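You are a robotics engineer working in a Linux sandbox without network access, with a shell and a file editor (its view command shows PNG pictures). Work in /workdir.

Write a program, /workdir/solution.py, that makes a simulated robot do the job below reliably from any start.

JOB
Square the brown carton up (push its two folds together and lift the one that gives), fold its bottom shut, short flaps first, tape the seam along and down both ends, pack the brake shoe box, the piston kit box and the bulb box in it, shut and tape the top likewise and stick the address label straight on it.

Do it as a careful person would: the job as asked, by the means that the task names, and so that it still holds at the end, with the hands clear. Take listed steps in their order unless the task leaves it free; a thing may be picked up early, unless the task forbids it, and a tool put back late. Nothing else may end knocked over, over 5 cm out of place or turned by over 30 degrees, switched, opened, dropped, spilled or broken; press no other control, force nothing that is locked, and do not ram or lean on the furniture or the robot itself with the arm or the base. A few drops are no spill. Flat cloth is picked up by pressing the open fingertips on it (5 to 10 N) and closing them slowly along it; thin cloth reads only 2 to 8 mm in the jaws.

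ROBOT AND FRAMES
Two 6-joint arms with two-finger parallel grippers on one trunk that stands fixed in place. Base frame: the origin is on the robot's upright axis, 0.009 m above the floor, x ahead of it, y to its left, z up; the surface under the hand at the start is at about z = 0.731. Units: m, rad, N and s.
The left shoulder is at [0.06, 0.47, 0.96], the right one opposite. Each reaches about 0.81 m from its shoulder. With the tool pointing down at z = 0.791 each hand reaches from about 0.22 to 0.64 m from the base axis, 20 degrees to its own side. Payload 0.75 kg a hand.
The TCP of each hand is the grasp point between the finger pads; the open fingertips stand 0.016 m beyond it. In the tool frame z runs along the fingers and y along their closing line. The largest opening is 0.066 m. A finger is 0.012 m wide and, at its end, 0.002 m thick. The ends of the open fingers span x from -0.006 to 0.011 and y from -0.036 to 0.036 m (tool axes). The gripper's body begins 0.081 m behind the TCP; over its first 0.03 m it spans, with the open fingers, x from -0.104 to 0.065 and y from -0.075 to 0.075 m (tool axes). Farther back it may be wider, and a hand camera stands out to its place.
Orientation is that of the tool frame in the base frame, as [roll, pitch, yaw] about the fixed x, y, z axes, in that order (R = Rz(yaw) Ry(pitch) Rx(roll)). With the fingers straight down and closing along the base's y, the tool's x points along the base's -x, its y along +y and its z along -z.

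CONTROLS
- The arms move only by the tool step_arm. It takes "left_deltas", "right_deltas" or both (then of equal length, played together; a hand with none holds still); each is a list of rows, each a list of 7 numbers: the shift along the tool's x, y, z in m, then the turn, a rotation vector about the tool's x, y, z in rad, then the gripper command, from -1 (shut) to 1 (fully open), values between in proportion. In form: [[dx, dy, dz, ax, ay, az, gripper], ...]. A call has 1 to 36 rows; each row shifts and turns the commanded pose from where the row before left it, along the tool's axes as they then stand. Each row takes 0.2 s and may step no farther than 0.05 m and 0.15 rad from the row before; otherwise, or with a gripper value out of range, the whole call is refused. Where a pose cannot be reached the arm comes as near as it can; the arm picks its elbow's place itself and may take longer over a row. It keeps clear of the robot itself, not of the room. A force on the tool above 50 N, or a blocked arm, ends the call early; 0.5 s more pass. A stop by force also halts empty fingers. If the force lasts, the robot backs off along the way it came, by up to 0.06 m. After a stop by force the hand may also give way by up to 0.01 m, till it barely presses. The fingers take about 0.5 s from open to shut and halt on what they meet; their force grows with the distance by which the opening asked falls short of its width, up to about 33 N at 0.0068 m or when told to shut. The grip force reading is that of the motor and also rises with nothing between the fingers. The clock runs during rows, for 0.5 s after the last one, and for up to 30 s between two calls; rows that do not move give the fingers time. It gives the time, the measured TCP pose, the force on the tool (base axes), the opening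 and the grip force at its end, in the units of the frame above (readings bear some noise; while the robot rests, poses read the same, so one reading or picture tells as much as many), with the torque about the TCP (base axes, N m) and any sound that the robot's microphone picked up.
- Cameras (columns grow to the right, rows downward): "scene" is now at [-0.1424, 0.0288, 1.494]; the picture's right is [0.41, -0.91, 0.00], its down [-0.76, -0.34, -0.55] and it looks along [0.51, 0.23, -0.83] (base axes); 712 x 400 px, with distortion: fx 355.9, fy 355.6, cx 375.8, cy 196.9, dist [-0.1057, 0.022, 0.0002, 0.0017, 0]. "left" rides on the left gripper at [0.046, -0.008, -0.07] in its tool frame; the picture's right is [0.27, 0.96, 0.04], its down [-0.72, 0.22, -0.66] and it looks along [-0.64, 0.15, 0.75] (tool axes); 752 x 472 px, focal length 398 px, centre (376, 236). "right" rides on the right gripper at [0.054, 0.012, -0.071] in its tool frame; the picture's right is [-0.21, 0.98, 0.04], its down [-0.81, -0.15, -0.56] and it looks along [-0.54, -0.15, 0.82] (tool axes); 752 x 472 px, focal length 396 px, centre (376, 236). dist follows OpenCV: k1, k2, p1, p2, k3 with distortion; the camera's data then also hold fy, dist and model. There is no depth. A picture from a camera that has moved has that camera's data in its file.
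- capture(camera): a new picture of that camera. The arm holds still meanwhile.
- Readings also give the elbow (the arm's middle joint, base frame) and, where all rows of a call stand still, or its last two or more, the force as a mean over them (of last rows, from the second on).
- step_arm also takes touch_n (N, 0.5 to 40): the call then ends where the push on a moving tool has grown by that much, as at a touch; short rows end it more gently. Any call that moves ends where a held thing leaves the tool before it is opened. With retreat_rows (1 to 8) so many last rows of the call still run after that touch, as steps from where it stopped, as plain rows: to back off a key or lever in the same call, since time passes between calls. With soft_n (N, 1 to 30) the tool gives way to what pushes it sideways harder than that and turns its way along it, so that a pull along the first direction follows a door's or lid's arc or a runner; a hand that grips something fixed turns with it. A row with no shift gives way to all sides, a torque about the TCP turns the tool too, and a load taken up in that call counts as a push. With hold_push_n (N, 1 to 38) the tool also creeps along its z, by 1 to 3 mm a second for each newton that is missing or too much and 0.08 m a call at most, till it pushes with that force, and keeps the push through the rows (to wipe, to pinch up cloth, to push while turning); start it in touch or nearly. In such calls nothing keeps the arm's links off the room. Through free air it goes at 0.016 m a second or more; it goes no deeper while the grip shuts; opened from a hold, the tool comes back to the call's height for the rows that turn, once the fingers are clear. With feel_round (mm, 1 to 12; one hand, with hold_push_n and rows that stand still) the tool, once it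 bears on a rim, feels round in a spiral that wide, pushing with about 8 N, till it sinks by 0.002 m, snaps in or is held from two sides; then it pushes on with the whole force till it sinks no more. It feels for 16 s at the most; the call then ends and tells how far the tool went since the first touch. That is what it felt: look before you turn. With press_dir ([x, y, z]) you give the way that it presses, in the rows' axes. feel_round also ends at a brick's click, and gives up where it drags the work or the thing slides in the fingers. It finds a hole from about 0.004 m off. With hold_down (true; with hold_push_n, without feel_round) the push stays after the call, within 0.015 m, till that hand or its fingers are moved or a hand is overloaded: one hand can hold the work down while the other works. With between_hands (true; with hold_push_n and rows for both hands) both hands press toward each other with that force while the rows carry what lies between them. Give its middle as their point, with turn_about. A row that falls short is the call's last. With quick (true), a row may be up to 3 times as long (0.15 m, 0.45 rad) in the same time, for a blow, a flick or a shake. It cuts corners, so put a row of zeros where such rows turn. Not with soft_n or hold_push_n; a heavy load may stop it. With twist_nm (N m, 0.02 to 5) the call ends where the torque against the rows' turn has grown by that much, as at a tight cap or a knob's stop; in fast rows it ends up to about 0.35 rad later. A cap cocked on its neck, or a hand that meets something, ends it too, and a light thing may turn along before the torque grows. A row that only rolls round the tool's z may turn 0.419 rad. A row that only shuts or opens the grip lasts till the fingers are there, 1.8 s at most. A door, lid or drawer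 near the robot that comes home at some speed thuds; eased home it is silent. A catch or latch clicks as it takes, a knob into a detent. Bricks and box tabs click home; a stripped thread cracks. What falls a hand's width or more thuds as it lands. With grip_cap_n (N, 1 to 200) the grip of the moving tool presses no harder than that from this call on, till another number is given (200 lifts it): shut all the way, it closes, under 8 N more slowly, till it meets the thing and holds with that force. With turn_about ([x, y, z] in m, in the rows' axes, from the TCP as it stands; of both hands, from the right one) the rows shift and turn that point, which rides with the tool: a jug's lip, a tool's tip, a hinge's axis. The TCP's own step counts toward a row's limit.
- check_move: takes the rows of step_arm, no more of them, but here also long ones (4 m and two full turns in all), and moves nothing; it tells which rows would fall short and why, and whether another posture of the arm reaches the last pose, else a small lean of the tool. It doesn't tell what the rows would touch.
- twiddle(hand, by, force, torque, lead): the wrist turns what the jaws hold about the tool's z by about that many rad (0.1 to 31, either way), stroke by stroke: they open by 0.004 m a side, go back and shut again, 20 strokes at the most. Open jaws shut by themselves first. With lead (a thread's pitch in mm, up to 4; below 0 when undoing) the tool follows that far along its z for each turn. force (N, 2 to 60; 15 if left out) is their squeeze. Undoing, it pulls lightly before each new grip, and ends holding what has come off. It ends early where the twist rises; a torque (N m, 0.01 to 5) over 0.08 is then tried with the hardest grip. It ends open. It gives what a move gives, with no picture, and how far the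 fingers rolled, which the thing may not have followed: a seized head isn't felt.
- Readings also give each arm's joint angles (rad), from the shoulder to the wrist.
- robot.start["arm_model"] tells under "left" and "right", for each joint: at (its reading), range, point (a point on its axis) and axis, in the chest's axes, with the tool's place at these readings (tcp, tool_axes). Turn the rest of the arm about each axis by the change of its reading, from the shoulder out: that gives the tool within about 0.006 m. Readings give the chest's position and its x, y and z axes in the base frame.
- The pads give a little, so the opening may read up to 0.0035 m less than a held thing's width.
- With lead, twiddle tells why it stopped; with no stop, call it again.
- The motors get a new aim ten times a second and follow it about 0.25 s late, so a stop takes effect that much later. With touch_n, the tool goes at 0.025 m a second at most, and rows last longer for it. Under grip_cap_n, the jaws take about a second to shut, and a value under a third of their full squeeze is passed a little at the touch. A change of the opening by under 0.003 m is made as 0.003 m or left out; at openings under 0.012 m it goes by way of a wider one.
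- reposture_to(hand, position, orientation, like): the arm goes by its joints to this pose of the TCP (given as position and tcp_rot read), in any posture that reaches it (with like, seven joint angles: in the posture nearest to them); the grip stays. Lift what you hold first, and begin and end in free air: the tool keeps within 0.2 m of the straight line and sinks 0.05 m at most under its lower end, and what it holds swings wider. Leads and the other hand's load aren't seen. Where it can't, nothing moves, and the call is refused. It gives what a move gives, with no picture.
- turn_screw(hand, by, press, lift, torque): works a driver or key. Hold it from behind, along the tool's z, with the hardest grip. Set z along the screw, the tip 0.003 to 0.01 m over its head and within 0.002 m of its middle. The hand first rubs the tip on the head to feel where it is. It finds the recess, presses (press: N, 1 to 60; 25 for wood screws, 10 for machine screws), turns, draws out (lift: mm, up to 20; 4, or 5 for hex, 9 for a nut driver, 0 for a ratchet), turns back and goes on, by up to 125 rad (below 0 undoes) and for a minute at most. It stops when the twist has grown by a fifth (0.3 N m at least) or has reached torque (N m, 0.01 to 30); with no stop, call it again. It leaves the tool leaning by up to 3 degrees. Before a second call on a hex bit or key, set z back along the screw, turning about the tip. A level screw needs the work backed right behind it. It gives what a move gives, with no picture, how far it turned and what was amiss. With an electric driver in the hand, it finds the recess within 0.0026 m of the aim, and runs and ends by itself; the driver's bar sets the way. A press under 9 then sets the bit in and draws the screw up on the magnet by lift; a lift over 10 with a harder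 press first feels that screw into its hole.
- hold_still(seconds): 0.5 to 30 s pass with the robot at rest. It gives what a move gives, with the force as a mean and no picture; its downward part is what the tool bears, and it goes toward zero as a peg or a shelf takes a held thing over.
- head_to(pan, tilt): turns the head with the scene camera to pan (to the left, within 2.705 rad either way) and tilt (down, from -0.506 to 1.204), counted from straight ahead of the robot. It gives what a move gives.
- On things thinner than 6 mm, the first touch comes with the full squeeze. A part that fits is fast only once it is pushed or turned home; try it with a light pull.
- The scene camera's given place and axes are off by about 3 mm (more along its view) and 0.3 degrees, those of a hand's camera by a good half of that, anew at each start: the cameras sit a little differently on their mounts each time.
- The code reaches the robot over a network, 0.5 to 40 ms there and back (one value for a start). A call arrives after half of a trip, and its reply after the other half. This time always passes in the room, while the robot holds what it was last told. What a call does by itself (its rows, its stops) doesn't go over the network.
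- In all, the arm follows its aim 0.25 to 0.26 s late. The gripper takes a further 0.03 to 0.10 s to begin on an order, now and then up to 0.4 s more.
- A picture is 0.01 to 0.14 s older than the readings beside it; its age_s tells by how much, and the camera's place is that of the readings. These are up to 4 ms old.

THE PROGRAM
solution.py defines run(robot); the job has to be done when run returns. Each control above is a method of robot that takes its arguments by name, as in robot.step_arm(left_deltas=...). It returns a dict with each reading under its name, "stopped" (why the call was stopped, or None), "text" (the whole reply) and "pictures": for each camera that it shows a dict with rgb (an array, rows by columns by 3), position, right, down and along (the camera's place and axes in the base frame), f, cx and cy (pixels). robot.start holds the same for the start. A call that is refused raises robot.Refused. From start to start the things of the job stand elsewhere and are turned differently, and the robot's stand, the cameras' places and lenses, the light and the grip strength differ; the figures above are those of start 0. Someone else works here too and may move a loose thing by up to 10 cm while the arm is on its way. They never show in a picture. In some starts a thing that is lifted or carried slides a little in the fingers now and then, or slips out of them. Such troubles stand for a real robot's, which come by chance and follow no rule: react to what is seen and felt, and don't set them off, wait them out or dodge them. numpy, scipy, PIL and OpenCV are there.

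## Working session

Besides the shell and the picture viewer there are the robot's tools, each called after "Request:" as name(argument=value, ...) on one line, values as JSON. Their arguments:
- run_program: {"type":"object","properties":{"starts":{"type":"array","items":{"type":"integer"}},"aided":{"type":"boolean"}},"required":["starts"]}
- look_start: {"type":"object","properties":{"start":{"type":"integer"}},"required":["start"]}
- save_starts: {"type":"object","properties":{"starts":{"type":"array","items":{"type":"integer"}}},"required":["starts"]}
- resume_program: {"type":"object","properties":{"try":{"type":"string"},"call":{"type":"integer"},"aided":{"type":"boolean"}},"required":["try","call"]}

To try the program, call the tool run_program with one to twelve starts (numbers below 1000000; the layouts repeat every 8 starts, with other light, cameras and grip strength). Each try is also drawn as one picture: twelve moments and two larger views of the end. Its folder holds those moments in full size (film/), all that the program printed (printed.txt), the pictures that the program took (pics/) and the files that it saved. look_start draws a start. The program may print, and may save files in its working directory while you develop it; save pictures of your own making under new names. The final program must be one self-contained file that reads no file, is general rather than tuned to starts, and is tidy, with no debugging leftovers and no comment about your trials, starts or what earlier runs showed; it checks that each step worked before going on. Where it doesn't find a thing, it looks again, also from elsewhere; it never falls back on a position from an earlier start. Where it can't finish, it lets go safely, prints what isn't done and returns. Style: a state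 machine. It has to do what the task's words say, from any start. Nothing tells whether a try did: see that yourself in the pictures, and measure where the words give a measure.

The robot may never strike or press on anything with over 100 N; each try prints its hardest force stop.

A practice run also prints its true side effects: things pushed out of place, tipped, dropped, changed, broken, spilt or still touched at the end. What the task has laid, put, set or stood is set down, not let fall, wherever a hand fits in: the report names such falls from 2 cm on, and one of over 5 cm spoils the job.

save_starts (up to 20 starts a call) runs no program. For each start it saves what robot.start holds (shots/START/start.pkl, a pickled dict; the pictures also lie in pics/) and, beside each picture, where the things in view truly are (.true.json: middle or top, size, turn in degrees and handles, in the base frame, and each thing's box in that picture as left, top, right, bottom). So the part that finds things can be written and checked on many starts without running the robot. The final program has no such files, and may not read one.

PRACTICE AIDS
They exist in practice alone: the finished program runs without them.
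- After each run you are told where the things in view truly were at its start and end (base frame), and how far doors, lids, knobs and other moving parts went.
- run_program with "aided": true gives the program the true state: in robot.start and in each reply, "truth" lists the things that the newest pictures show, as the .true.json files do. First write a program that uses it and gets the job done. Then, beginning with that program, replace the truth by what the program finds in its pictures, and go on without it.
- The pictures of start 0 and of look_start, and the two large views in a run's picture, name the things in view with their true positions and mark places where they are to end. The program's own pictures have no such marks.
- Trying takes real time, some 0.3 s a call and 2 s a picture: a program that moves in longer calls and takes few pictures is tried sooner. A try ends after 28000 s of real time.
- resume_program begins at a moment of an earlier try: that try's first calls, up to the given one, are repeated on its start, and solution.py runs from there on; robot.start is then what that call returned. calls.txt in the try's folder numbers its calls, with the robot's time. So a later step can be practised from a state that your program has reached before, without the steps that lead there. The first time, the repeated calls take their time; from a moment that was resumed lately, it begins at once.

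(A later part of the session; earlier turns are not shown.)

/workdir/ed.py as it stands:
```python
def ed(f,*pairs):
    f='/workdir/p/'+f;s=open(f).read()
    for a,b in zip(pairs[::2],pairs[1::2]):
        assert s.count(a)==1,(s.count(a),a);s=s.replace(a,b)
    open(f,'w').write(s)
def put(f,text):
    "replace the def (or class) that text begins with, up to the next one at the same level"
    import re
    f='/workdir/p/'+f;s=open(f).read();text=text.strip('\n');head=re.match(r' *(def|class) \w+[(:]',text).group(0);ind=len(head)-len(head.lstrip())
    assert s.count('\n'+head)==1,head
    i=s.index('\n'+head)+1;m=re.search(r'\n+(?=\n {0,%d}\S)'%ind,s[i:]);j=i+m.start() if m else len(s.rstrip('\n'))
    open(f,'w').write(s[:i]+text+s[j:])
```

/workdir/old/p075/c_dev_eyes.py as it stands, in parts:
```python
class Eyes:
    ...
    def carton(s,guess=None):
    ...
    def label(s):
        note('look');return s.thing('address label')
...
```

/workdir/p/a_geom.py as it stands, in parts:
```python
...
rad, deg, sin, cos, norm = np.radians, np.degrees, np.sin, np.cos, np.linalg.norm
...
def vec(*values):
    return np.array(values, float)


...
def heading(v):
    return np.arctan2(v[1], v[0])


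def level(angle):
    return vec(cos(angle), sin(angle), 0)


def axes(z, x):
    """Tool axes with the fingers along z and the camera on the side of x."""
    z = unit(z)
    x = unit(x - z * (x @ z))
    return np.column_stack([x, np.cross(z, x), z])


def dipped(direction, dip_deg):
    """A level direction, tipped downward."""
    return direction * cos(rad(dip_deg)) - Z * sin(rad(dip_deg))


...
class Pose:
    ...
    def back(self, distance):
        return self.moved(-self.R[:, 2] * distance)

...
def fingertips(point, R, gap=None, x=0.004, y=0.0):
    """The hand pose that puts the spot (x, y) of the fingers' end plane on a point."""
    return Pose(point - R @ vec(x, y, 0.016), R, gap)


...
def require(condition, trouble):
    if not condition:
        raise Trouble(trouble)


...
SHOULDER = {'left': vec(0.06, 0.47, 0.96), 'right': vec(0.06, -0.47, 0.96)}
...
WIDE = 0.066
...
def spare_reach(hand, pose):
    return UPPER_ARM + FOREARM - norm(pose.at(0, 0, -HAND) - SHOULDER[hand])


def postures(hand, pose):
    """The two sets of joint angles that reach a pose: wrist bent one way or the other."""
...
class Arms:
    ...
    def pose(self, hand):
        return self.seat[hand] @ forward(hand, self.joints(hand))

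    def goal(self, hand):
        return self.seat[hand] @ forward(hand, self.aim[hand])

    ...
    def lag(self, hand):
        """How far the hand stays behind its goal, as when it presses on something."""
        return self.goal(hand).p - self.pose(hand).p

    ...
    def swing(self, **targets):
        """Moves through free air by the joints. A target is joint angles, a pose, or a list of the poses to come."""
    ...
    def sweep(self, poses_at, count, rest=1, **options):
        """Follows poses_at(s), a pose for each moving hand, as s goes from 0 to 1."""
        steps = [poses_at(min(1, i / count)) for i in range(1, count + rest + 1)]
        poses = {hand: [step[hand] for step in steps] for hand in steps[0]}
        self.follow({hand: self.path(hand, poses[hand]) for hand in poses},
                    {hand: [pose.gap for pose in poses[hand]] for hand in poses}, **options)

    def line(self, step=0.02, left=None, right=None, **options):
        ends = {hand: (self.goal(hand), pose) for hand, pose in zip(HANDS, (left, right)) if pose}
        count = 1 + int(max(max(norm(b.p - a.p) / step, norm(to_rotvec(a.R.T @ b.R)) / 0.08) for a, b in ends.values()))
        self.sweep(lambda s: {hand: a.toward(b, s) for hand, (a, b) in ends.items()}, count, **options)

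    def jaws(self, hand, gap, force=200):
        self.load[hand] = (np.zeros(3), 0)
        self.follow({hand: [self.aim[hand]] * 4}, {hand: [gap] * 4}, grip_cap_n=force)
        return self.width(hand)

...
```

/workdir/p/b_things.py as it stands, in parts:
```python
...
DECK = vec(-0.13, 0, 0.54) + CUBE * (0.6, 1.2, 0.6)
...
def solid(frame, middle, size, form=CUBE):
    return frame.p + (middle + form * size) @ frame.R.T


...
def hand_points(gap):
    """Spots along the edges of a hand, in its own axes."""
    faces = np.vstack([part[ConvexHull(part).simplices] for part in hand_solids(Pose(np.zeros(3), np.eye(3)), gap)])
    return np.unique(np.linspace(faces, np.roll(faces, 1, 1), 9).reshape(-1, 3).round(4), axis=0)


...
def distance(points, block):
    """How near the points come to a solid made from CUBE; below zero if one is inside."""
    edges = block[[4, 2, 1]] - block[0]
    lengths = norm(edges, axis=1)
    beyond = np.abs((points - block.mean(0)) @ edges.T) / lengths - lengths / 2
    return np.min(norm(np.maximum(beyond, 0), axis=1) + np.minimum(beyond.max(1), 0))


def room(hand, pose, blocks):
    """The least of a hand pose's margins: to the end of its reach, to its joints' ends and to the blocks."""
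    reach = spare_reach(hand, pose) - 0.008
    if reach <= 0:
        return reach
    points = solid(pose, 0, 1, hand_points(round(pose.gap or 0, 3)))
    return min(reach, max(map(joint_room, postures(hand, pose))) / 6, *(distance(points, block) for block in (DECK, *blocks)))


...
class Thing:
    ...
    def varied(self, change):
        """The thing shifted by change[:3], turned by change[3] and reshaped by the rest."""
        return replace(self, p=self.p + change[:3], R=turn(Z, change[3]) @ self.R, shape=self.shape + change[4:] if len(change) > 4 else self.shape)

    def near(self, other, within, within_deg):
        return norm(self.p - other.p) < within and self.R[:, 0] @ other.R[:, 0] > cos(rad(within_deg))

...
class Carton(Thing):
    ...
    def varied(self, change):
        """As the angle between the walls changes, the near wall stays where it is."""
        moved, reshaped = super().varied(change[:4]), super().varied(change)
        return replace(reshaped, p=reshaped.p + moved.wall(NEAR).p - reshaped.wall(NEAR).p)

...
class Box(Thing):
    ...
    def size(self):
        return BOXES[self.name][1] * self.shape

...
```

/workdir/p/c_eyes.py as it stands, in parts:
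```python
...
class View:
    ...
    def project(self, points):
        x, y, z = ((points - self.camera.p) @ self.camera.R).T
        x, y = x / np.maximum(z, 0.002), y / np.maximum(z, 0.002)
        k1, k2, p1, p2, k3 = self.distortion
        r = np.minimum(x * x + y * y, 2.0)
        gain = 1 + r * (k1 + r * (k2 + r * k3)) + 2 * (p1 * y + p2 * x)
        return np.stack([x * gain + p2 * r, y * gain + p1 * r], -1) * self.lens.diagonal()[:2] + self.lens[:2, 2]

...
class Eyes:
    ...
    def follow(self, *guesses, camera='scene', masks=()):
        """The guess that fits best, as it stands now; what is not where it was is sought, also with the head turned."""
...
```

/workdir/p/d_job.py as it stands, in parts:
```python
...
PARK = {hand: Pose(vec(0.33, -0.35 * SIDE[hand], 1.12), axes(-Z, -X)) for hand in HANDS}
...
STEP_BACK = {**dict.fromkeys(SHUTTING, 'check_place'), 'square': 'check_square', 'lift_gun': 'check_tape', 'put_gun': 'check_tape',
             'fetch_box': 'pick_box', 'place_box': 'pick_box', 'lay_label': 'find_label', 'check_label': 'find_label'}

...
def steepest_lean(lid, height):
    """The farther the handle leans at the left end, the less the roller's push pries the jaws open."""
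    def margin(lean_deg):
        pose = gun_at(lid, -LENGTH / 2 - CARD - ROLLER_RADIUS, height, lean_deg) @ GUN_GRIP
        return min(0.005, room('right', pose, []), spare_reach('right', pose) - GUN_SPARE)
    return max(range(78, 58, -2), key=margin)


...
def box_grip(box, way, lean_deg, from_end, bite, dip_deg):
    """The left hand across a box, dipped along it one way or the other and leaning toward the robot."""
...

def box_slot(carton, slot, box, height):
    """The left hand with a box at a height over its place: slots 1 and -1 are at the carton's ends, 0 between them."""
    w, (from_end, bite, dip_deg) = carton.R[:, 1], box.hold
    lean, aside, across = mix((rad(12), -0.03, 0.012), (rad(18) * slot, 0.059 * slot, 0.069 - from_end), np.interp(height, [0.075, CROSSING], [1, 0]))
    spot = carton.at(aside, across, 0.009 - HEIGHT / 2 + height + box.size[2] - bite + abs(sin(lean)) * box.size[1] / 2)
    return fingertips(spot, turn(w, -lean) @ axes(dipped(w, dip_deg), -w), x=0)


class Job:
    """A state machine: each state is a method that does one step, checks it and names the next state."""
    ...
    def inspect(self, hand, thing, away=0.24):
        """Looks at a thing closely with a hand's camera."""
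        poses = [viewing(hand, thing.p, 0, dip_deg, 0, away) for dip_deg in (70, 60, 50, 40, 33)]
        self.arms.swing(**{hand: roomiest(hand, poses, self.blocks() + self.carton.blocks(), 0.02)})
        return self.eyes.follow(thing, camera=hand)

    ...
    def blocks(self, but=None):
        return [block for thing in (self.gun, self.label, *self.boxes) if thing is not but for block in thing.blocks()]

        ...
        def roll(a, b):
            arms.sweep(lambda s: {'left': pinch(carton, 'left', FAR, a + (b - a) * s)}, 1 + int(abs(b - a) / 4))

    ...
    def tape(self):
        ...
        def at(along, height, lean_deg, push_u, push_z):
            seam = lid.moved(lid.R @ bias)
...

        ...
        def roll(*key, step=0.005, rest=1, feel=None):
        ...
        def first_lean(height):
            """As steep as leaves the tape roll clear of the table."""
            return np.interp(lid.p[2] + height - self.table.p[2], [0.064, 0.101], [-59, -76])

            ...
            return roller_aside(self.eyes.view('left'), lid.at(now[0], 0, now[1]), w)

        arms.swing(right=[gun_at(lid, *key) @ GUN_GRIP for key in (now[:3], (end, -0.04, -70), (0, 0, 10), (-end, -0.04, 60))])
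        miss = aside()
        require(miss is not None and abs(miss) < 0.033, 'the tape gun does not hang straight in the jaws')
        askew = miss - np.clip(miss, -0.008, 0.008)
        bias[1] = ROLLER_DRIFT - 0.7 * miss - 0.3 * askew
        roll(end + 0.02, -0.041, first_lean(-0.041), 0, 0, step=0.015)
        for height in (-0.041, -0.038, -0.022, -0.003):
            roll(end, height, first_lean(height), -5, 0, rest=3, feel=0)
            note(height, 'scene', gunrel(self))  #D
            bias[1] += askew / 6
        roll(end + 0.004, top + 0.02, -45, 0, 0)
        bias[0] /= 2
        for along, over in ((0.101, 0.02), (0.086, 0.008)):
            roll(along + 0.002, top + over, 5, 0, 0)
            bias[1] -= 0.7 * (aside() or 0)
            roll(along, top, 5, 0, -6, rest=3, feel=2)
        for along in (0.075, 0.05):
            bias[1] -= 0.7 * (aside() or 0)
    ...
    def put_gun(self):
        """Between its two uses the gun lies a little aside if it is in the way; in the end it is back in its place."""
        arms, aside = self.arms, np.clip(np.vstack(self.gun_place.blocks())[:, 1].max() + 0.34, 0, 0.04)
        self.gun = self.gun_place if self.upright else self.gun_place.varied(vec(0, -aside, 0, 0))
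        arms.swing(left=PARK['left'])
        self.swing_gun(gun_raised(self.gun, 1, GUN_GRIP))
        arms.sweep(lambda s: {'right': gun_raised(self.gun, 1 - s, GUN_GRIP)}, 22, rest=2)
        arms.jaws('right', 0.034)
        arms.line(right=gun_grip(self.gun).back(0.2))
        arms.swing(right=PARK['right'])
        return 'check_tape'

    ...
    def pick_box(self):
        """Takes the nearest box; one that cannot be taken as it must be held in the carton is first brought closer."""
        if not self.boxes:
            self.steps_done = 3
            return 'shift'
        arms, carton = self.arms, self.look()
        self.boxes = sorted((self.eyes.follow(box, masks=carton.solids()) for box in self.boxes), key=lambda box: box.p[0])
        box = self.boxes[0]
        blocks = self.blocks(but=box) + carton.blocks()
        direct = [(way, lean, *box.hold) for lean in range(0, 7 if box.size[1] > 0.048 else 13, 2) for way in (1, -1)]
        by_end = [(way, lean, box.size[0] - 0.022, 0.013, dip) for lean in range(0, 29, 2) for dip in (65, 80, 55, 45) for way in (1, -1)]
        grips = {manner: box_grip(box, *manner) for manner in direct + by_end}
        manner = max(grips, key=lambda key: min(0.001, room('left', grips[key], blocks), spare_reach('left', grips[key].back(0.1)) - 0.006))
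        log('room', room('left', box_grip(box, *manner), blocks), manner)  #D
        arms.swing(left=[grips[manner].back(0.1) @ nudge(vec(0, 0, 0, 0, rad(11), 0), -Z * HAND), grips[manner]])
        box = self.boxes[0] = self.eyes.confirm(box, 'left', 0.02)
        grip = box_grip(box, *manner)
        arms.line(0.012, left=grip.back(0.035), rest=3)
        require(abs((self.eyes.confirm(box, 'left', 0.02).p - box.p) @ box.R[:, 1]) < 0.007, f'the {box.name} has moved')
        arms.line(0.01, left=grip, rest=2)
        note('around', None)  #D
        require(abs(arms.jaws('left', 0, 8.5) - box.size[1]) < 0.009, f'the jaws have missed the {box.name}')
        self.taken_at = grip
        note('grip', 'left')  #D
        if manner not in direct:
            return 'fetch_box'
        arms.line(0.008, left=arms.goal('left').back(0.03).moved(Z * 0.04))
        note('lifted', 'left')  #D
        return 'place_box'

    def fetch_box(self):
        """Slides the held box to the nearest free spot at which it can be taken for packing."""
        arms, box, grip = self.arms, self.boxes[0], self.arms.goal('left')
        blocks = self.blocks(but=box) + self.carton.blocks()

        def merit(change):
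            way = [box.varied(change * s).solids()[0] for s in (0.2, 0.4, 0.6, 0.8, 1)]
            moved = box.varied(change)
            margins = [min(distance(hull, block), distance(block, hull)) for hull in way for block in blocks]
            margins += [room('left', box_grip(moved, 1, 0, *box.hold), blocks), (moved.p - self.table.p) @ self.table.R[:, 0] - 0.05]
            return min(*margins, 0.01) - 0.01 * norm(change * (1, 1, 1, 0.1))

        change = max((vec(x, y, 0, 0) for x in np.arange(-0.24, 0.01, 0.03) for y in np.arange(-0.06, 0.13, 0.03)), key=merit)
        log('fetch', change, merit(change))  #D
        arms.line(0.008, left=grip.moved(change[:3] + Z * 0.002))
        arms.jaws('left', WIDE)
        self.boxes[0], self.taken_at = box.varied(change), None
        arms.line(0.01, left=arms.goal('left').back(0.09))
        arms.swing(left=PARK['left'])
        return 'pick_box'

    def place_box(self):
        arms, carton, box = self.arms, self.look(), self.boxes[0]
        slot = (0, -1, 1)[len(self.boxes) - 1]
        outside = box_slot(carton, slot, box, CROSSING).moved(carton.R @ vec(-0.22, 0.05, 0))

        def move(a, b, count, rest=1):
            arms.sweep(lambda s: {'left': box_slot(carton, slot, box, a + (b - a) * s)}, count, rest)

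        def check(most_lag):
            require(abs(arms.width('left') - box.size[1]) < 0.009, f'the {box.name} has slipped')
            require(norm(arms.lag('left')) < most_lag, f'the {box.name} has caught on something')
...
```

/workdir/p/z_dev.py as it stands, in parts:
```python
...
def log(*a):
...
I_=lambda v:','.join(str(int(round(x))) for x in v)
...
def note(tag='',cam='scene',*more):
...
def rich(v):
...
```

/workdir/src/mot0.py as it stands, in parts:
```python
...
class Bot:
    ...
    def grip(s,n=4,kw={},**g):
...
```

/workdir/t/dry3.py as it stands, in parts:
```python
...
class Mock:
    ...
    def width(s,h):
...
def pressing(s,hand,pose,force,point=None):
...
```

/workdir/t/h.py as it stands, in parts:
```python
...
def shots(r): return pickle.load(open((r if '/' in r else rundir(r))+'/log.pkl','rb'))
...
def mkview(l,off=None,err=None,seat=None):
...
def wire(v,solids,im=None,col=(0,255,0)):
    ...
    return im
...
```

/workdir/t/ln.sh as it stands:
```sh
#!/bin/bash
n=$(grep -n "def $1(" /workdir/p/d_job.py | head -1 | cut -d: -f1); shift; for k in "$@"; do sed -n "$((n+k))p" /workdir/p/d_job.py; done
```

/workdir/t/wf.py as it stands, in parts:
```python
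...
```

View /workdir/t/a.png

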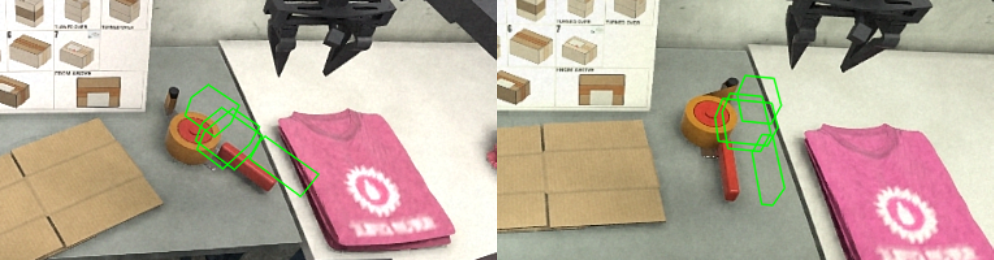

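```bash
cd /workdir && cat > /tmp/e.py <<'E'
from ed import *
ed('d_job.py',"""        arms, aside = self.arms, np.clip(np.vstack(self.gun_place.blocks())[:, 1].max() + 0.34, 0, 0.04)
""","""        arms, span = self.arms, np.vstack(self.gun_place.blocks())[:, 1]
        aside = np.clip(span.max() + 0.35, 0, max(0.04, span.min() + 0.49))
""",
"range(78, 58, -2)","range(86, 58, -2)",
"[0.064, 0.101], [-59, -76]","[0.064, 0.125], [-59, -87]",
"""        for height in (-0.041, -0.038, -0.022, -0.003):
            roll(end, height, first_lean(height), -5, 0, rest=3, feel=0)
""","""        width = arms.width('right')
        for height in (-0.043, -0.04, -0.026, -0.012, -0.003):
            hang = np.clip(20 * (arms.width('right') - width - 0.0003), 0, 0.025)  # a weak grip is pried open, which lowers the roller
            roll(end - hang / 10, height + hang, first_lean(height) - deg(hang / 0.2), -5, 0, rest=3, feel=0)
""",
"bias[1] += askew / 6","bias[1] += askew / 8")
E
python3 - < /tmp/e.py; ./mk2 -r 125_start52 -i 9 -stop tip_over
```

```text
resume 125_start52 call 161 take_gun
```

Request:
resume_program(try="125_start52", call=161, aided=true)

```text
start 52: the program ran to its end; ended at 483 s after 91 calls; force stops 0; side effects: none; picture: runs/127_start52/film.png
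truly, at the start (base frame, m): brown carton middle [0.413, -0.099, 0.747], turned -83.0 degrees; brake shoe box middle [0.404, 0.141, 0.767], turned -93.0 degrees; brown carton inside top [0.369, -0.105, 0.824], turned -83.0 degrees; piston kit box middle [0.57, 0.072, 0.769], turned 48.0 degrees; bulb box middle [0.506, 0.172, 0.765], turned 95.0 degrees; address label middle [0.685, 0.166, 0.82], turned -104.0 degrees; brown carton front bottom flap middle [0.325, -0.11, 0.747], turned to 0.0 degrees (shut 90.0, open 0.0); brown carton left bottom flap middle [0.324, -0.075, 0.754], turned to 0.0 degrees (shut 90.0, open 0.0); brown carton left wall middle [0.408, -0.064, 0.754], turned to 2.0 degrees (shut 90.0, open 0.0); brown carton back bottom flap middle [0.344, -0.259, 0.756], turned to 0.0 degrees (shut 90.0, open 0.0); brown carton back wall middle [0.432, -0.248, 0.756], turned to 178.0 degrees (shut 90.0, open 0.0); brown carton left top flap middle [0.493, -0.053, 0.754], turned to 0.0 degrees (shut 90.0, open 0.0); brown carton front top flap middle [0.501, -0.088, 0.747], turned to 0.0 degrees (shut 90.0, open 0.0); brown carton back top flap middle [0.52, -0.236, 0.756], turned to 0.0 degrees (shut 90.0, open 0.0); red tape gun middle [0.388, -0.441, 0.774], turned -45.0 degrees; carton leaflet middle [0.744, -0.19, 0.878], turned -105.0 degrees
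truly, at the end (base frame, m): brown carton middle [0.353, -0.15, 0.872], turned -53.0 degrees; brake shoe box middle [0.404, 0.141, 0.767], turned -93.0 degrees; brown carton inside top [0.415, -0.104, 0.916], turned -53.0 degrees; piston kit box middle [0.57, 0.072, 0.769], turned 48.0 degrees; bulb box middle [0.506, 0.172, 0.765], turned 95.0 degrees; address label middle [0.685, 0.166, 0.82], turned -104.0 degrees; brown carton front bottom flap middle [0.384, -0.127, 0.922], turned to 90.2 degrees (shut 90.0, open 0.0); brown carton right wall middle [0.482, -0.193, 0.872], turned to 90.1 degrees (shut 90.0, open 0.0); brown carton back bottom flap middle [0.446, -0.08, 0.922], turned to 90.3 degrees (shut 90.0, open 0.0); brown carton left bottom flap middle [0.371, -0.044, 0.919], turned to 90.0 degrees (shut 90.0, open 0.0); red tape gun middle [0.388, -0.454, 0.774], turned -47.0 degrees; brown carton front top flap middle [0.354, -0.149, 0.783], turned to 1.4 degrees (shut 90.0, open 0.0); brown carton right top flap middle [0.481, -0.193, 0.787], turned to 0.0 degrees (shut 90.0, open 0.0); brown carton back wall middle [0.476, -0.058, 0.872], turned to 89.9 degrees (shut 90.0, open 0.0); brown carton left wall middle [0.348, -0.014, 0.872], turned to 90.1 degrees (shut 90.0, open 0.0)
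truly, parts that move: brown carton front bottom flap turns from 90 (shut) to 0 (open) degrees: 0 at the start, -0.9 to 90.3 on the way, 90.2 at the end; brown carton left bottom flap turns from 90 (shut) to 0 (open) degrees: 0 at the start, 0 to 128.3 on the way, 90 at the end; brown carton left wall turns from 90 (shut) to 0 (open) degrees: 2 at the start, 2 to 135 on the way, 90.1 at the end; brown carton back bottom flap turns from 90 (shut) to 0 (open) degrees: 0 at the start, -1.5 to 90.3 on the way, 90.3 at the end; brown carton back wall turns from 90 (shut) to 0 (open) degrees: 178 at the start, 45 to 178 on the way, 89.9 at the end; brown carton left top flap turns from 90 (shut) to 0 (open) degrees: 0 at the start, 0 to 0 on the way, -0 at the end; brown carton front top flap turns from 90 (shut) to 0 (open) degrees: 0 at the start, 0 to 8.1 on the way, 1.4 at the end; brown carton back top flap turns from 90 (shut) to 0 (open) degrees: 0 at the start, -2.8 to 2.2 on the way, 0.8 at the end
```

```bash
cd /workdir && export OPENBLAS_NUM_THREADS=1; cat > LR <<'E'
#!/bin/bash
grep -v "^==\|look \|aside" runs/$1*/log.txt | sed -E 's/ [lr]\([^|]*\) w/ w/; s/\| sq.*bro\(/(/' | cut -c1-${2:-460}
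E
chmod +x LR; ./LR 127; python3 t/wf.py 127; grep "^== " runs/125_start51/log.txt | grep "shift\|take_gun"
```

```text
   around w34 |
  [3] beside w19 (349,-152,871)-53/90 droop58
  [4] righted w19 (349,-152,871)-53/90 droop0
  [7] -0.043 w19 (349,-152,871)-53/90 droop1 c[ -2.7 -74.9   0.1] g[271.1  74.8 -36. ] h[362.7  74.5 -11. ] tq-0.30
  [8] -0.04 w19 (349,-152,871)-53/90 droop1 c[ -2.7 -74.9   0.1] g[270.5  74.  -35. ] h[362.4  72.3 -10. ] tq-0.29
  [9] -0.026 w19 (349,-152,871)-53/90 droop-1 c[ -2.7 -74.9   0.1] g[270.2  71.8 -20. ] h[362.2  73.7   5. ] tq-0.52
  [10] -0.012 w19 (349,-152,871)-53/90 droop-1 c[ -2.7 -74.9   0.1] g[271.   71.2  -6. ] h[362.2  73.7  19. ] tq-0.53
  [11] -0.003 w19 (349,-152,871)-53/90 droop-1 c[ -2.7 -74.9   0.1] g[270.4  70.4   3. ] h[362.4  72.3  28. ] tq-0.48
  [17] hold w19 (351,-151,872)-53/90 droop-1
  [18] try w19 (351,-151,872)-53/90 droop-4
  [19] end w19 (351,-151,872)-53/90 droop-3 86
  roll 146,-41>0,0,-3 126,-43>-2,-1,-3r 126,-40>-2,-2,-5 126,-26>-3,-2,-4r 126,-12>-3,-2,-5 126,-3>-4,-2,-5r 130,32>-5,-2,-2 103,32>-2,-2,0 101,12>-1,-6,-3r 88,20>-1,-4,0 86,12>1,-7,-3r 75,12>1,-6,-4r 50,12>4,0,-4r 0,12>3,8,-4rr -60,12>3,8,-4rr -103,12>3,10,-4r -107,14>-2,9,-5 -138,12>-7,8,-5 -138,-13>-5,10,-4 -126,-13>5,13,-1 -126,-16>8,11,0r -126,-31>9,8,-3 -126,-50>10,6,-2 -126,-50>12,10,3
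  tape 43,42,42,43,43,43,42,42,42,42,42,43,42,42,42,42,43,43,42,42,42,42,42,43,42,42,42,42,42,42,42,42,43,43,43
  tape 60,60,59,60,59
  tape 78,77,75,74,74
52 bot g21 + -3/-33/187 11/-30/187 11/-29/187 10/-52/187 10/-53/187 | + 9/32/186 9/38/187 -10/31/187 -14/55/187 -5/59/191 -7/54/191
== 9 take_gun call 165 t=333
== 28 shift call 400 t=792
== 33 take_gun call 475 t=954
== 42 take_gun call 575 t=1160
== 51 take_gun call 675 t=1365
```

```bash
cd /workdir && export OPENBLAS_NUM_THREADS=1; grep -c snap runs/127*/log.txt; grep snap runs/127*/log.txt | sed 's/ l(.*|/|/' | cut -c1-150; ./LG 125_start48 17 26 260 | sed 's/| sq.*bro(/(/' | grep -v "look carto"; sed -n '/^class Box/,/^class Gun/p' p/b_things.py
```

```text
1
  [20] look carto(415,-107,871,-54) by(4,3,0) 90,83,92,95,90,3 0.93| sq90 bb90 bf90 bl90 br90 bro(353,-150,872)-53/90 snap
== 17 pick_box
  [60] look brake(368,165,731,-101) by(3,-4,0) 54 0.95 (394,-47,783)-81/90
  [61] look pisto(480,193,731,-119) by(0,0,0) 53 0.97 (394,-47,783)-81/90
  [62] look bulb (537,121,731,-103) by(1,1,1) 54 0.96 (394,-47,783)-81/90
room 0.02343781995256835 (1, 0, 0.044, 0.012, 70)
  [63] look brake(370,165,731,-101) by(2,0,0) 54 0.87 l(381,231,857) lag(-1,0,0) w43 (394,-47,783)-81/90 confirm
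  [64] look brake(370,164,731,-101) by(0,-1,0) 54 0.79 l(370,172,805) lag(1,0,1) w66 (394,-47,783)-81/90 confirm
   around l(369,160,773) lag(0,0,1) w66 |
  [64] grip l(369,159,772) lag(0,1,2) w48 |
  [64] lifted l(371,170,839) lag(0,0,2) w48 |
== 18 place_box
  [66] over |
  [68] down |
== 19 pick_box
  [70] look pisto(480,193,731,-119) by(0,0,0) 53 0.97 (394,-47,783)-81/90
  [71] look bulb (537,121,731,-103) by(0,0,0) 54 0.96 (394,-47,783)-81/90
room 0.019876864242309077 (1, 0, 0.036, 0.016, 65)
  [72] look pisto(482,194,731,-119) by(2,1,-1) 53 0.93 l(522,269,849) lag(-1,0,0) w58 (394,-47,783)-81/90 confirm
  [73] look pisto(482,194,731,-120) by(0,0,0) 53 0.94 l(492,214,802) lag(1,0,1) w66 (394,-47,783)-81/90 confirm
   around l(486,201,770) lag(0,0,1) w66 |
  [73] grip l(486,201,770) lag(0,1,1) w48 |
  [73] lifted l(492,213,836) lag(0,0,2) w48 |
== 20 place_box
  [75] over |
  [77] down |
== 21 pick_box
  [79] look bulb (537,121,731,-102) by(0,0,1) 54 0.96 (394,-47,783)-81/90
room 0.0015525122414823192 (1, 6, 0.036, 0.016, 65)
  [80] look bulb (540,121,731,-104) by(3,0,-1) 53 0.98 l(546,207,843) lag(0,-1,0) w56 (394,-47,783)-81/90 confirm
  [81] look bulb (602,156,731,-104) by(62,35,0) 51 0.92 l(542,144,797) lag(0,1,-1) w52 (394,-47,783)-81/90 confirm
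  [81] TROUBLE the bulb box has moved |
== 22 recover
== 23 pick_box
  [83] look bulb (599,162,731,-100) by(59,40,4) 53 0.97 (394,-47,783)-81/90
room -0.0004970677930949893 (1, 2, np.float64(0.047449759782157895), 0.013, 80)
  [84] look bulb (602,162,731,-103) by(3,1,-3) 53 0.92 l(608,234,864) lag(-1,-1,0) w66 (394,-47,783)-81/90 confirm
  [85] look bulb (603,162,731,-102) by(0,0,0) 52 0.95 l(611,191,815) lag(-6,-7,-12) w49 (394,-47,783)-81/90 confirm
   around l(621,186,813) lag(-16,-8,-45) w48 |
  [85] TROUBLE the jaws have missed the bulb box l(615,180,790) lag(-10,-3,-22) w0 |
== 24 recover
== 25 pick_box
  [87] look bulb (600,161,731,-100) by(-3,-1,3) 55 0.94 (394,-47,783)-81/90
room -0.0013793705965904277 (1, 2, np.float64(0.04990642115434726), 0.013, 80)
  [88] look bulb (602,162,731,-102) by(3,0,-2) 53 0.96 l(609,234,865) lag(0,-1,0) w66 (394,-47,783)-81/90 confirm
  [89] look bulb (602,162,731,-102) by(-1,0,0) 53 0.95 l(605,186,802) lag(1,-1,1) w52 (394,-47,783)-81/90 confirm
   around l(615,181,802) lag(-9,-2,-33) w49 |
  [89] TROUBLE the jaws have missed the bulb box l(614,180,793) lag(-8,0,-24) w0 |
== 26 recover
class Box(Thing):
    """p is the middle of its foot; shape is its size over the usual one."""
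    surround, likeness, turn_deg = 7, 0.72, 90
    spread = (0.01, 0.01, 0, 0.2, 0.04)

    @property
    def colour(self):
        return BOXES[self.name][0]

    @property
    def size(self):
        return BOXES[self.name][1] * self.shape

    @property
    def hold(self):
        """The fingertips' distance from its end and top and the hand's dip with which both fit in the carton and it hangs level."""
        return (0.044, 0.012, 70) if self.size[0] > 0.1 else (0.036, 0.016, 65)

    def solids(self):
        return [solid(self, Z * self.size[2] / 2, self.size)]

    def patches(self, eye):
        """How much colour its parts add: its top and its front bear white letters and a white band."""
        parts = [(1, (0, 0, 0.5), (1, 1, 1)), (-1, (0, -0.2, 1), (1, 0.38, 0)), (-0.3, (0, 0.23, 1), (0.88, 0.26, 0))]
        if (eye - self.p) @ self.R[:, 1] < -self.size[1] / 2:
            parts += [(-1, (0, -0.5, 0.3), (1, 0, 0.38)), (-0.3, (0, -0.5, 0.73), (0.88, 0, 0.26))]
        return [(shade, solid(self, 0.98 * self.size * middle, 0.98 * self.size * size)) for shade, middle, size in parts]


@dataclass
class Gun(Thing):
```

```bash
cd /workdir && ./LG 125_start51 17 27 230 | sed 's/| sq.*bro(/(/' | grep -v "look carto\|by(-\?[01],-\?[01],-\?[012]) .*[^m]$\|over\|down"; sed -n '/^class Eyes/,/def find_carton/p' p/c_eyes.py
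```

```text
== 17 pick_box
room 0.02023047544092382 (1, 0, 0.044, 0.012, 70)
  [65] look brake(308,265,732,-77) by(-1,-1,0) 62 0.86 l(295,323,865) lag(0,1,0) w43 (419,-54,785)-100/90 confirm
  [66] look brake(309,263,732,-77) by(1,-2,0) 62 0.81 l(307,265,813) lag(1,-1,1) w66 (419,-54,785)-100/90 confirm
   around l(310,253,780) lag(1,-1,0) w66 |
  [66] grip l(310,252,780) lag(0,0,1) w59 |
  STOP 298 stopped in row 10 (left hand): the held thing left the tool; the commanded pose is now the measured one
  [66] TROUBLE stopped in row 10 (left hand): the held thing left the tool; the commanded pose is now the measured one l(308,265,849) lag(-1,-1,0) w0 |
== 19 pick_box
  [68] look brake(304,274,732,-76) by(-4,9,0) 62 0.93 (419,-54,785)-100/90
room 0.022582929891190748 (1, 0, 0.044, 0.012, 70)
  [71] look brake(303,273,732,-77) by(-1,-1,0) 62 0.86 l(291,331,865) lag(-1,0,0) w66 (419,-54,785)-100/90 confirm
  [72] look brake(304,271,732,-77) by(1,-2,0) 62 0.81 l(303,273,812) lag(0,-1,2) w66 (419,-54,785)-100/90 confirm
   around l(304,262,780) lag(2,-1,1) w66 |
  [72] grip l(305,261,780) lag(1,0,1) w59 |
  [72] lifted l(302,272,847) lag(1,-1,2) w59 |
== 20 place_box
== 21 pick_box
room 0.018416862818220737 (1, 0, 0.036, 0.016, 65)
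  [80] look pisto(393,318,732,-77) by(-1,0,-1) 61 0.96 l(375,396,857) lag(0,1,0) w66 (419,-54,785)-100/90 confirm
  [81] look pisto(394,318,732,-78) by(1,0,0) 61 0.92 l(388,336,811) lag(2,-1,0) w66 (419,-54,785)-100/90 confirm
   around l(391,320,780) lag(1,0,-1) w66 |
  [81] grip l(391,320,779) lag(1,1,0) w59 |
  STOP 344 stopped in row 9 (left hand): the held thing left the tool; the commanded pose is now the measured one
  [81] TROUBLE stopped in row 9 (left hand): the held thing left the tool; the commanded pose is now the measured one l(388,333,840) lag(0,0,0) w0 |
== 23 pick_box
  [83] look pisto(385,325,732,-77) by(-8,7,0) 62 0.96 (419,-54,785)-100/90
room 0.02780470661938644 (1, 0, 0.036, 0.016, 65)
  [85] look pisto(385,325,732,-78) by(0,0,-1) 61 0.96 l(368,403,858) lag(-1,1,-1) w66 (419,-54,785)-100/90 confirm
  [86] look pisto(386,324,732,-78) by(1,0,0) 61 0.92 l(380,343,811) lag(1,-1,-1) w66 (419,-54,785)-100/90 confirm
   around l(383,328,779) lag(2,-1,0) w66 |
  [86] grip l(383,327,779) lag(1,0,0) w59 |
  [86] lifted l(380,340,844) lag(2,0,2) w59 |
== 24 place_box
== 25 pick_box
room 0.002512250892274581 (-1, 0, 0.036, 0.016, 65)
  [93] look bulb (470,277,732,-91) by(-1,0,0) 62 0.97 l(469,198,850) lag(1,-1,0) w66 (419,-55,785)-100/90 confirm
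  [94] look bulb (470,277,732,-91) by(0,0,0) 62 0.94 l(467,259,803) lag(2,1,0) w57 (419,-55,785)-100/90 confirm
   around l(469,274,771) lag(1,1,1) w57 |
  [94] grip l(469,275,770) lag(1,0,2) w40 |
  [94] lifted l(468,263,837) lag(2,0,2) w40 |
== 26 place_box
== 27 pick_box
class Eyes:
    def __init__(self, robot, arms):
        self.robot, self.arms = robot, arms
        self.mount_error = {camera: np.zeros(6) for camera in CAMERAS}

    def view(self, camera='scene'):
        self.arms.reply = {**self.arms.reply, **self.robot.capture(camera=camera)}
        return View(camera, self.arms.reply['pictures'][camera], self.arms, self.mount_error[camera])

    def face(self, point=None, attempt=0):
        """Turns the head to a point, or straight ahead."""
        self.arms.reply = self.robot.head_to(pan=0.0 if point is None else float(heading(point)), tilt=(0.95, 0.85, 1.05)[attempt % 3])

    def find_carton(self, view):
```

```bash
cd /workdir && export OPENBLAS_NUM_THREADS=1; sed -n '/^class Label/,$p' p/b_things.py; cat > /tmp/q.py <<'E'
exec(open('/workdir/t/h.py').read())
L=shots('125_start48');J=rich(L[85]['job']);job=Job.__new__(Job);job.__dict__.update(J);box=job.boxes[0]
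print(job.label.p,deg(heading(job.label.R[:,0])),[ (t['name'],t['centre'],t.get('yaw'),t.get('size')) for t in L[82]['truth'] if 'label' in t['name']])
B=job.blocks(but=box)+job.carton.blocks()
for man in [(1,2,0.047,0.013,80),(1,10,0.047,0.013,65),(1,20,0.047,0.013,65),(1,28,0.047,0.013,65),(1,20,0.047,0.013,45)]:
    g=box_grip(box,*man);print(man,round(spare_reach('left',g),3),round(spare_reach('left',g.back(0.1)),3),I_([1000*distance(solid(g,0,1,hand_points(0.052)),b) for b in B]))
v=mkview(L[84]);a=wire(v,job.label.blocks());v=mkview(L[83]);b=wire(v,job.label.blocks());c=np.int32(v.project(box.p))
cv2.imwrite('/workdir/t/a.png',np.hstack([cv2.resize(a,(564,354)),cv2.resize(b[c[1]-59:c[1]+59,c[0]-70:c[0]+70],None,fx=3,fy=3)]))
E
python3 /tmp/q.py
```

```text
class Label(Thing):
    """x runs along it, away from the end that hangs over the feeder."""
    name: str = 'label'
    colour, surround, print_size = BRIGHT, 61, 0.008

    def solids(self):
        return [solid(self, 0, (LABEL_LENGTH, LABEL_WIDTH, 0))]

    def blocks(self):
        parts = (0.0265, 0.118, 0.12), (0, LABEL_LENGTH, LABEL_WIDTH)
        return [solid(self, (x, 0, -FEEDER_HEIGHT / 2), (length, width, FEEDER_HEIGHT)) for x, length, width in parts]


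class LaidLabel(Label):
    colour = WHITE


[0.6459 0.1262 0.8062] -11.613347798732196 [('address label', [0.648, 0.125, 0.806], -102.0, [0.076, 0.114, 0.0])]
(1, 2, 0.047, 0.013, 80) 0.002 0.0 496,567,572,659,-21,-8,181
(1, 10, 0.047, 0.013, 65) 0.037 0.052 534,611,616,704,-16,-3,182
(1, 20, 0.047, 0.013, 65) 0.069 0.101 529,610,617,704,-12,-3,159
(1, 28, 0.047, 0.013, 65) 0.093 0.139 525,610,617,704,-11,-3,145
(1, 20, 0.047, 0.013, 45) 0.057 0.082 568,642,647,736,-13,-2,207
```

View /workdir/t/a.png

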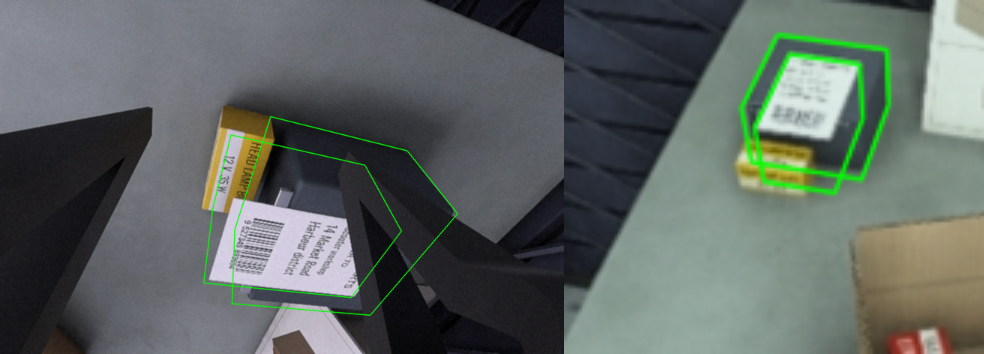

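```bash
cd /workdir && export OPENBLAS_NUM_THREADS=1; sed -n 1,149p p/a_geom.py | grep -n -A9 "^def fingertips\|^def axes\|^def dipped\|^def spare_reach" | cut -c1-190; sed -n '/    def follow(self, thing/,$p' p/c_eyes.py; sed -n '/^class Thing/,/^class Carton/p' p/b_things.py
```

```text
55:def axes(z, x):
56-    """Tool axes with the fingers along z and the camera on the side of x."""
57-    z = unit(z)
58-    x = unit(x - z * (x @ z))
59-    return np.column_stack([x, np.cross(z, x), z])
60-
61-
62:def dipped(direction, dip_deg):
63-    """A level direction, tipped downward."""
64-    return direction * cos(rad(dip_deg)) - Z * sin(rad(dip_deg))
65-
66-
67-def mix(a, b, s):
68-    return [x + (y - x) * s for x, y in zip(a, b)]
69-
70-
71-@dataclass
--
103:def fingertips(point, R, gap=None, x=0.004, y=0.0):
104-    """The hand pose that puts the spot (x, y) of the fingers' end plane on a point."""
105-    return Pose(point - R @ vec(x, y, 0.016), R, gap)
106-
107-
108-class Trouble(Exception):
109-    """A step did not work."""
110-
111-
112-def require(condition, trouble):
--
146:def spare_reach(hand, pose):
147-    return UPPER_ARM + FOREARM - norm(pose.at(0, 0, -HAND) - SHOULDER[hand])
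148-
149-
class Thing:
    p: np.ndarray
    R: np.ndarray
    shape: np.ndarray = 0.0
    name: str = ''
    at = Pose.at
    surround, print_size, likeness, turn_deg = 13, 0, 0.55, 45
    spread = (0.02, 0.02, 0, 0.2)

    def varied(self, change):
        """The thing shifted by change[:3], turned by change[3] and reshaped by the rest."""
        return replace(self, p=self.p + change[:3], R=turn(Z, change[3]) @ self.R, shape=self.shape + change[4:] if len(change) > 4 else self.shape)

    def near(self, other, within, within_deg):
        return norm(self.p - other.p) < within and self.R[:, 0] @ other.R[:, 0] > cos(rad(within_deg))

    def blocks(self):
        """The room that the hands keep out of."""
        return self.solids()


@dataclass
class Carton(Thing):
```

```bash
cd /workdir && sed -n '/^def search/,$p' p/c_eyes.py | sed -n '1,400p' | awk '/^def (search|match|label_hangs)|    def (follow|confirm|find_rest|find_box)/{f=1} /^def (refine|roller_aside|tape_runs)|^class Eyes|    def (calibrate|find_carton)/{f=0} f'
```

```text
def search(view, thing, turns_deg, radius):
    """The thing moved to where, within a radius, its shape stands out best in its colour."""
    seen = np.float32(1 - view.blind)
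    tint = np.clip(view.tint(thing), 0, 0.16) * seen
    zone = cv2.erode(view.cover([solid(Pose(thing.p, np.eye(3)), 0, (2 * radius, 2 * radius, 0), DRUM)]), None)
    best, found = -np.inf, thing
    for angle in rad(turns_deg):
        turned = thing.varied(vec(0, 0, 0, angle))
        inside = view.cover(turned.solids())
        whole = cv2.dilate(inside, np.ones((11, 11)))
        x, y, width, height = cv2.boundingRect(whole)
        if not width:
            continue
        means = []
        for part, unseen in ((inside, 0), (whole - inside, 0.08)):
            kernel = np.float32(part[y:y + height, x:x + width]) / part.sum()
            total, share = (cv2.filter2D(image, -1, kernel, borderType=cv2.BORDER_CONSTANT) for image in (tint, seen))
            means.append((total + unseen * 0.2 * (1 - share)) / (0.2 + 0.8 * share))
        contrast = np.where(zone, means[0] - means[1], -np.inf)
        row, column = np.unravel_index(contrast.argmax(), contrast.shape)
        if contrast[row, column] > best:
            shift = vec(column - x - width // 2, row - y - height // 2)
            best, found = contrast[row, column], replace(turned, p=view.on_level(view.project(thing.p) + shift, thing.p[2]))
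    return found


def match(view, box):
    """Fits a box's print to a picture, either way round, and gives how well the two agree."""
    stride = 3 if view.name in HANDS else 1
    window = view.cover([solid(box, Z * 0.02, box.size + (0.06, 0.06, 0))]) > view.blind
    pixels = np.argwhere(window[::stride, ::stride])[:, ::-1] * stride
    if len(pixels) < 200:
        return box, 0.0
    tint = sample(cv2.blur(view.tint(box), (stride, stride)), pixels, order=0)
    tint = np.maximum(tint, np.median(tint))

    def placed(values):
        return replace(box, shape=1.0).varied(np.insert(values, 2, 0) * box.spread)

    def unlikeness(values):
        picture = np.zeros(len(pixels))
        for shade, corners in placed(values).patches(view.camera.p):
            sides = ConvexHull(view.project(corners), qhull_options='QJ').equations
            picture += shade * np.clip(0.5 - np.max(sides[:, :2] @ pixels.T + sides[:, 2:], axis=0) / (2 + stride), 0, 1)
        picture -= picture.mean()
        return 0.001 * values[3] ** 2 - picture @ tint / (norm(picture) * norm(tint - tint.mean()) + 1e-9)

    starts = [vec(0, 0, angle / box.spread[3], 0) + np.eye(5, 4) - 0.2 for angle in (0, np.pi)]
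    best = min((minimize(unlikeness, start[0], method='Nelder-Mead', options={'initial_simplex': start, 'xatol': 0.02}) for start in starts), key=lambda fit: fit.fun)
    return placed(best.x), -best.fun


def locate(view, thing):
    """Seeks a thing on the part of the table around the place where it is thought to be."""
    thing = search(view, thing, range(-thing.turn_deg, thing.turn_deg + 1, 15), 0.29)
    return refine(view, search(view, thing, range(-9, 10, 3), 0.04))


def table_edge(view, middle):
    """A frame on the table's front edge with x inward: the line across which the top's colour ends."""
    def colours(points):
        pixels = view.project(points.reshape(-1, 3))
        return np.stack([sample(plane, pixels, order=1) for plane in view.rgb.transpose(2, 0, 1)], -1), sample(view.blind, pixels, order=0) == 0

    rgb, seen = colours(middle + np.mgrid[-0.05:0.1:0.01, -0.35:0.35:0.01, 0:1].T)
    top = np.median(rgb[seen], axis=0)
    strip = np.mgrid[-0.0225:0.025:0.005, -0.35:0.3:0.02, 0:1].T.reshape(-1, 3)

    def contrast(frame):
        rgb, seen = colours(solid(frame, 0, 1, strip))
        return np.sum(np.sign(strip[:, 0]) * seen * (np.exp(-(norm(rgb / top - 1, axis=1) / 0.4) ** 2) - 0.5))
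    return max((Pose(middle - X * away, turn(Z, angle)) for away in np.arange(0.06, 0.24, 0.005) for angle in rad(range(-30, 31, 2))), key=contrast)


def label_hangs(view, lid):
    """Whether something white hangs just over the lid's middle."""
    label, card = (np.median(view.paleness(np.linspace(lid.at(*a), lid.at(*b), 15)))
                   for a, b in (((0, 0, 0.05), (0.04, 0, 0.025)), ((0.03, -0.06, 0), (0.1, -0.06, 0))))
    log('  hangs', label, card)  #D
    return label > 1.2 * card


    def follow(self, *guesses, camera='scene', masks=()):
        """The guess that fits best, as it stands now; what is not where it was is sought, also with the head turned."""
        thing = guesses[0]
        for attempt in range(3 if camera == 'scene' else 1):
            if attempt:
                self.face(thing.p, attempt)
            view = self.view(camera)
            view.ignore(masks, 3)
            fits = [(*refine(view, guess), guess) for guess in guesses]
            if max(fit[1] for fit in fits) < 0.85:
                fits += [(*locate(view, guess), guess) for guess in guesses]
            found, share, _ = max(fits, key=lambda fit: fit[1] - 2 * min(0.06, norm(fit[0].p - fit[2].p)) * (len(guesses) > 1))
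            seen(thing, found, share)  #D
            if attempt:
                self.face()
            if share > thing.likeness:
                return found
        raise Trouble(f'the {thing.name} is not to be seen as it should stand')

    def confirm(self, thing, camera='scene', within=0.01):
        """Makes sure, just before a touch, that nobody has moved the thing, and gives it as seen now."""
        found, share = refine(self.view(camera), thing)
        seen(thing, found, share, 'confirm')  #D
        require(share > 0.8 * thing.likeness and norm(found.p - thing.p) < within, f'the {thing.name} has moved')
        return found

    def find_rest(self, carton):
        """The table's front edge, the gun, the label and the boxes; each is masked once it is found."""
        middle, masks, things = vec(*carton.p[:2], carton.wall(NEAR).p[2] - CARD / 2), carton.solids(), []
        for guess in (Gun(middle + vec(0.03, -0.35, GUN_THICKNESS / 2), np.eye(3)),
                      *[Box(middle + vec(0.05, 0.3, 0), np.eye(3), 1.0, name) for name in BOXES],
                      Label(middle + vec(0.2, 0.33, FEEDER_HEIGHT), np.eye(3))):
            things.append(self.follow(guess, masks=masks))
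            masks += things[-1].blocks()
        view = self.view()
        view.ignore([*masks, DECK + Z * 0.05])
        return table_edge(view, middle), things[0], things[-1], things[1:-1]
```

```bash
cd /workdir && cat > /tmp/e.py <<'E'
from ed import *
ed('b_things.py',"""    reach = spare_reach(hand, pose) - 0.008
    if reach <= 0:
        return reach
    points = solid(pose, 0, 1, hand_points(round(pose.gap or 0, 3)))
    return min(reach, max(map(joint_room, postures(hand, pose))) / 6, *(distance(points, block) for block in (DECK, *blocks)))
""","""    reach = spare_reach(hand, pose) - 0.008
    joints = max(map(joint_room, postures(hand, pose))) / 6 if reach > 0 else reach
    points = solid(pose, 0, 1, hand_points(round(pose.gap or 0, 3)))
    return min(reach, joints, *(distance(points, block) for block in (DECK, *blocks)))
""",
"""    def solids(self):
        return [solid(self, Z * self.size[2] / 2, self.size)]
""","""    @property
    def squeeze(self):
        \"\"\"The grip that carries it without crushing it.\"\"\"
        return 9 if self.size[0] > 0.1 else 7.5 if self.size[1] > 0.046 else 5.5

    def solids(self):
        return [solid(self, Z * self.size[2] / 2, self.size)]
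""")
ed('d_job.py',"""def box_slot(""","""def on_box(box, along, aside_deg, dip_deg):
    \"\"\"The left hand's fingertips on a box's top, between its ends at -1 and 1.\"\"\"
    outward = level(heading(box.p - SHOULDER['left']) + rad(aside_deg))
    return fingertips(box.at(along * (box.size[0] / 2 - 0.014), 0, box.size[2]), axes(dipped(outward, dip_deg), -outward), 0.013, x=0.009)


def box_slot(""",
"""        manner = max(grips, key=lambda key: min(0.001, room('left', grips[key], blocks), spare_reach('left', grips[key].back(0.1)) - 0.006))
        log('room', room('left', box_grip(box, *manner), blocks), manner)  #D
""","""        margins = {manner: min(0.001, room('left', grip, blocks), spare_reach('left', grip.back(0.1)) - 0.006) for manner, grip in grips.items()}
        manner = max(margins, key=margins.get)
        log('room', margins[manner], manner)  #D
        if margins[manner] < -0.002:
            return 'drag_box'
""",
"""        require(abs(arms.jaws('left', 0, 8.5) - box.size[1]) < 0.009, f'the jaws have missed the {box.name}')
""","""        require(norm(arms.lag('left')) < 0.009, 'the fingers have come down on something')
        require(abs(arms.jaws('left', 0, 4) - box.size[1]) < 0.009, f'the jaws have missed the {box.name}')
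        arms.jaws('left', 0, box.squeeze)
""",
"'fetch_box': 'pick_box',","'fetch_box': 'pick_box', 'drag_box': 'pick_box',")
put('d_job.py','''    def fetch_box(self):
        """Slides the held box to where it can be taken for packing."""
        arms, change = self.arms, self.way_out(0.03)
        arms.line(0.008, left=arms.goal('left').moved(change[:3] + Z * 0.002))
        arms.jaws('left', WIDE)
        self.boxes[0], self.taken_at = self.boxes[0].varied(change), None
        arms.line(0.01, left=arms.goal('left').back(0.09))
        arms.swing(left=PARK['left'])
        return 'pick_box'

    def drag_box(self):
        """Draws a box out by its top, since the jaws cannot get round it."""
        arms, box, change = self.arms, self.boxes[0], self.way_out(0.012)
        blocks = self.blocks(but=box) + self.carton.blocks()
        manners = [(along, aside_deg, dip_deg) for along in (0, 0.5, -0.5, 1, -1) for aside_deg in (0, 30, -30, 60) for dip_deg in (80, 70, 60)]
        manner = max(manners, key=lambda manner: min(0.008, *(room('left', on_box(end, *manner), blocks) for end in (box, box.varied(change)))))
        log('drag', manner, room('left', on_box(box, *manner), blocks))  #D
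        box = self.inspect('left', box, 0.2)
        touch = on_box(box, *manner)
        arms.swing(left=touch.back(0.09))
        arms.line(left=touch.back(0.015))
        arms.line(0.004, left=arms.pressing('left', touch, -Z * 6), rest=2)
        note('on', 'left')  #D
        arms.sweep(lambda s: {'left': arms.pressing('left', touch.moved(change[:3] * s), -Z * 6)}, 16)
        note('dragged', 'left')  #D
        arms.line(0.01, left=touch.moved(change[:3]).back(0.09))
        arms.swing(left=PARK['left'])
        self.boxes[0] = self.eyes.follow(box.varied(change), masks=self.carton.solids())
        require(not self.boxes[0].near(box, 0.015, 15), f'the {box.name} has not followed the fingers')
        return 'pick_box'
''')
ed('d_job.py',"""    def fetch_box(self):""",'''    def way_out(self, step):
        """The shortest free shift, of up to eight steps, to a spot at which the next box can be taken for packing."""
        box = self.boxes[0]
        blocks = self.blocks(but=box) + self.carton.blocks()

        def merit(change):
            moved = box.varied(change)
            way = {s: box.varied(change * s).solids()[0] for s in (0.2, 0.4, 0.6, 0.8, 1)}
            margins = [min(distance(hull, block), distance(block, hull)) + 0.005 * (1 - s) for s, hull in way.items() for block in blocks]
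            margins += [room('left', box_grip(moved, 1, 0, *box.hold), blocks) / 2 + 0.005, (moved.p - self.table.p) @ self.table.R[:, 0] - 0.05]
            return min(*margins, 0.01) - 0.01 * norm(change)

        change = max((vec(x, y, 0, 0) * step for x in range(-8, 2) for y in range(-3, 5)), key=merit)
        log('fetch', change, merit(change))  #D
        return change

    def fetch_box(self):''')
E
python3 - < /tmp/e.py; ./mk2 -r 125_start48 -i 23 -stop shift -w 'bulb box,label feeder' -t 1
```

```text
resume 125_start48 call 346 pick_box
```

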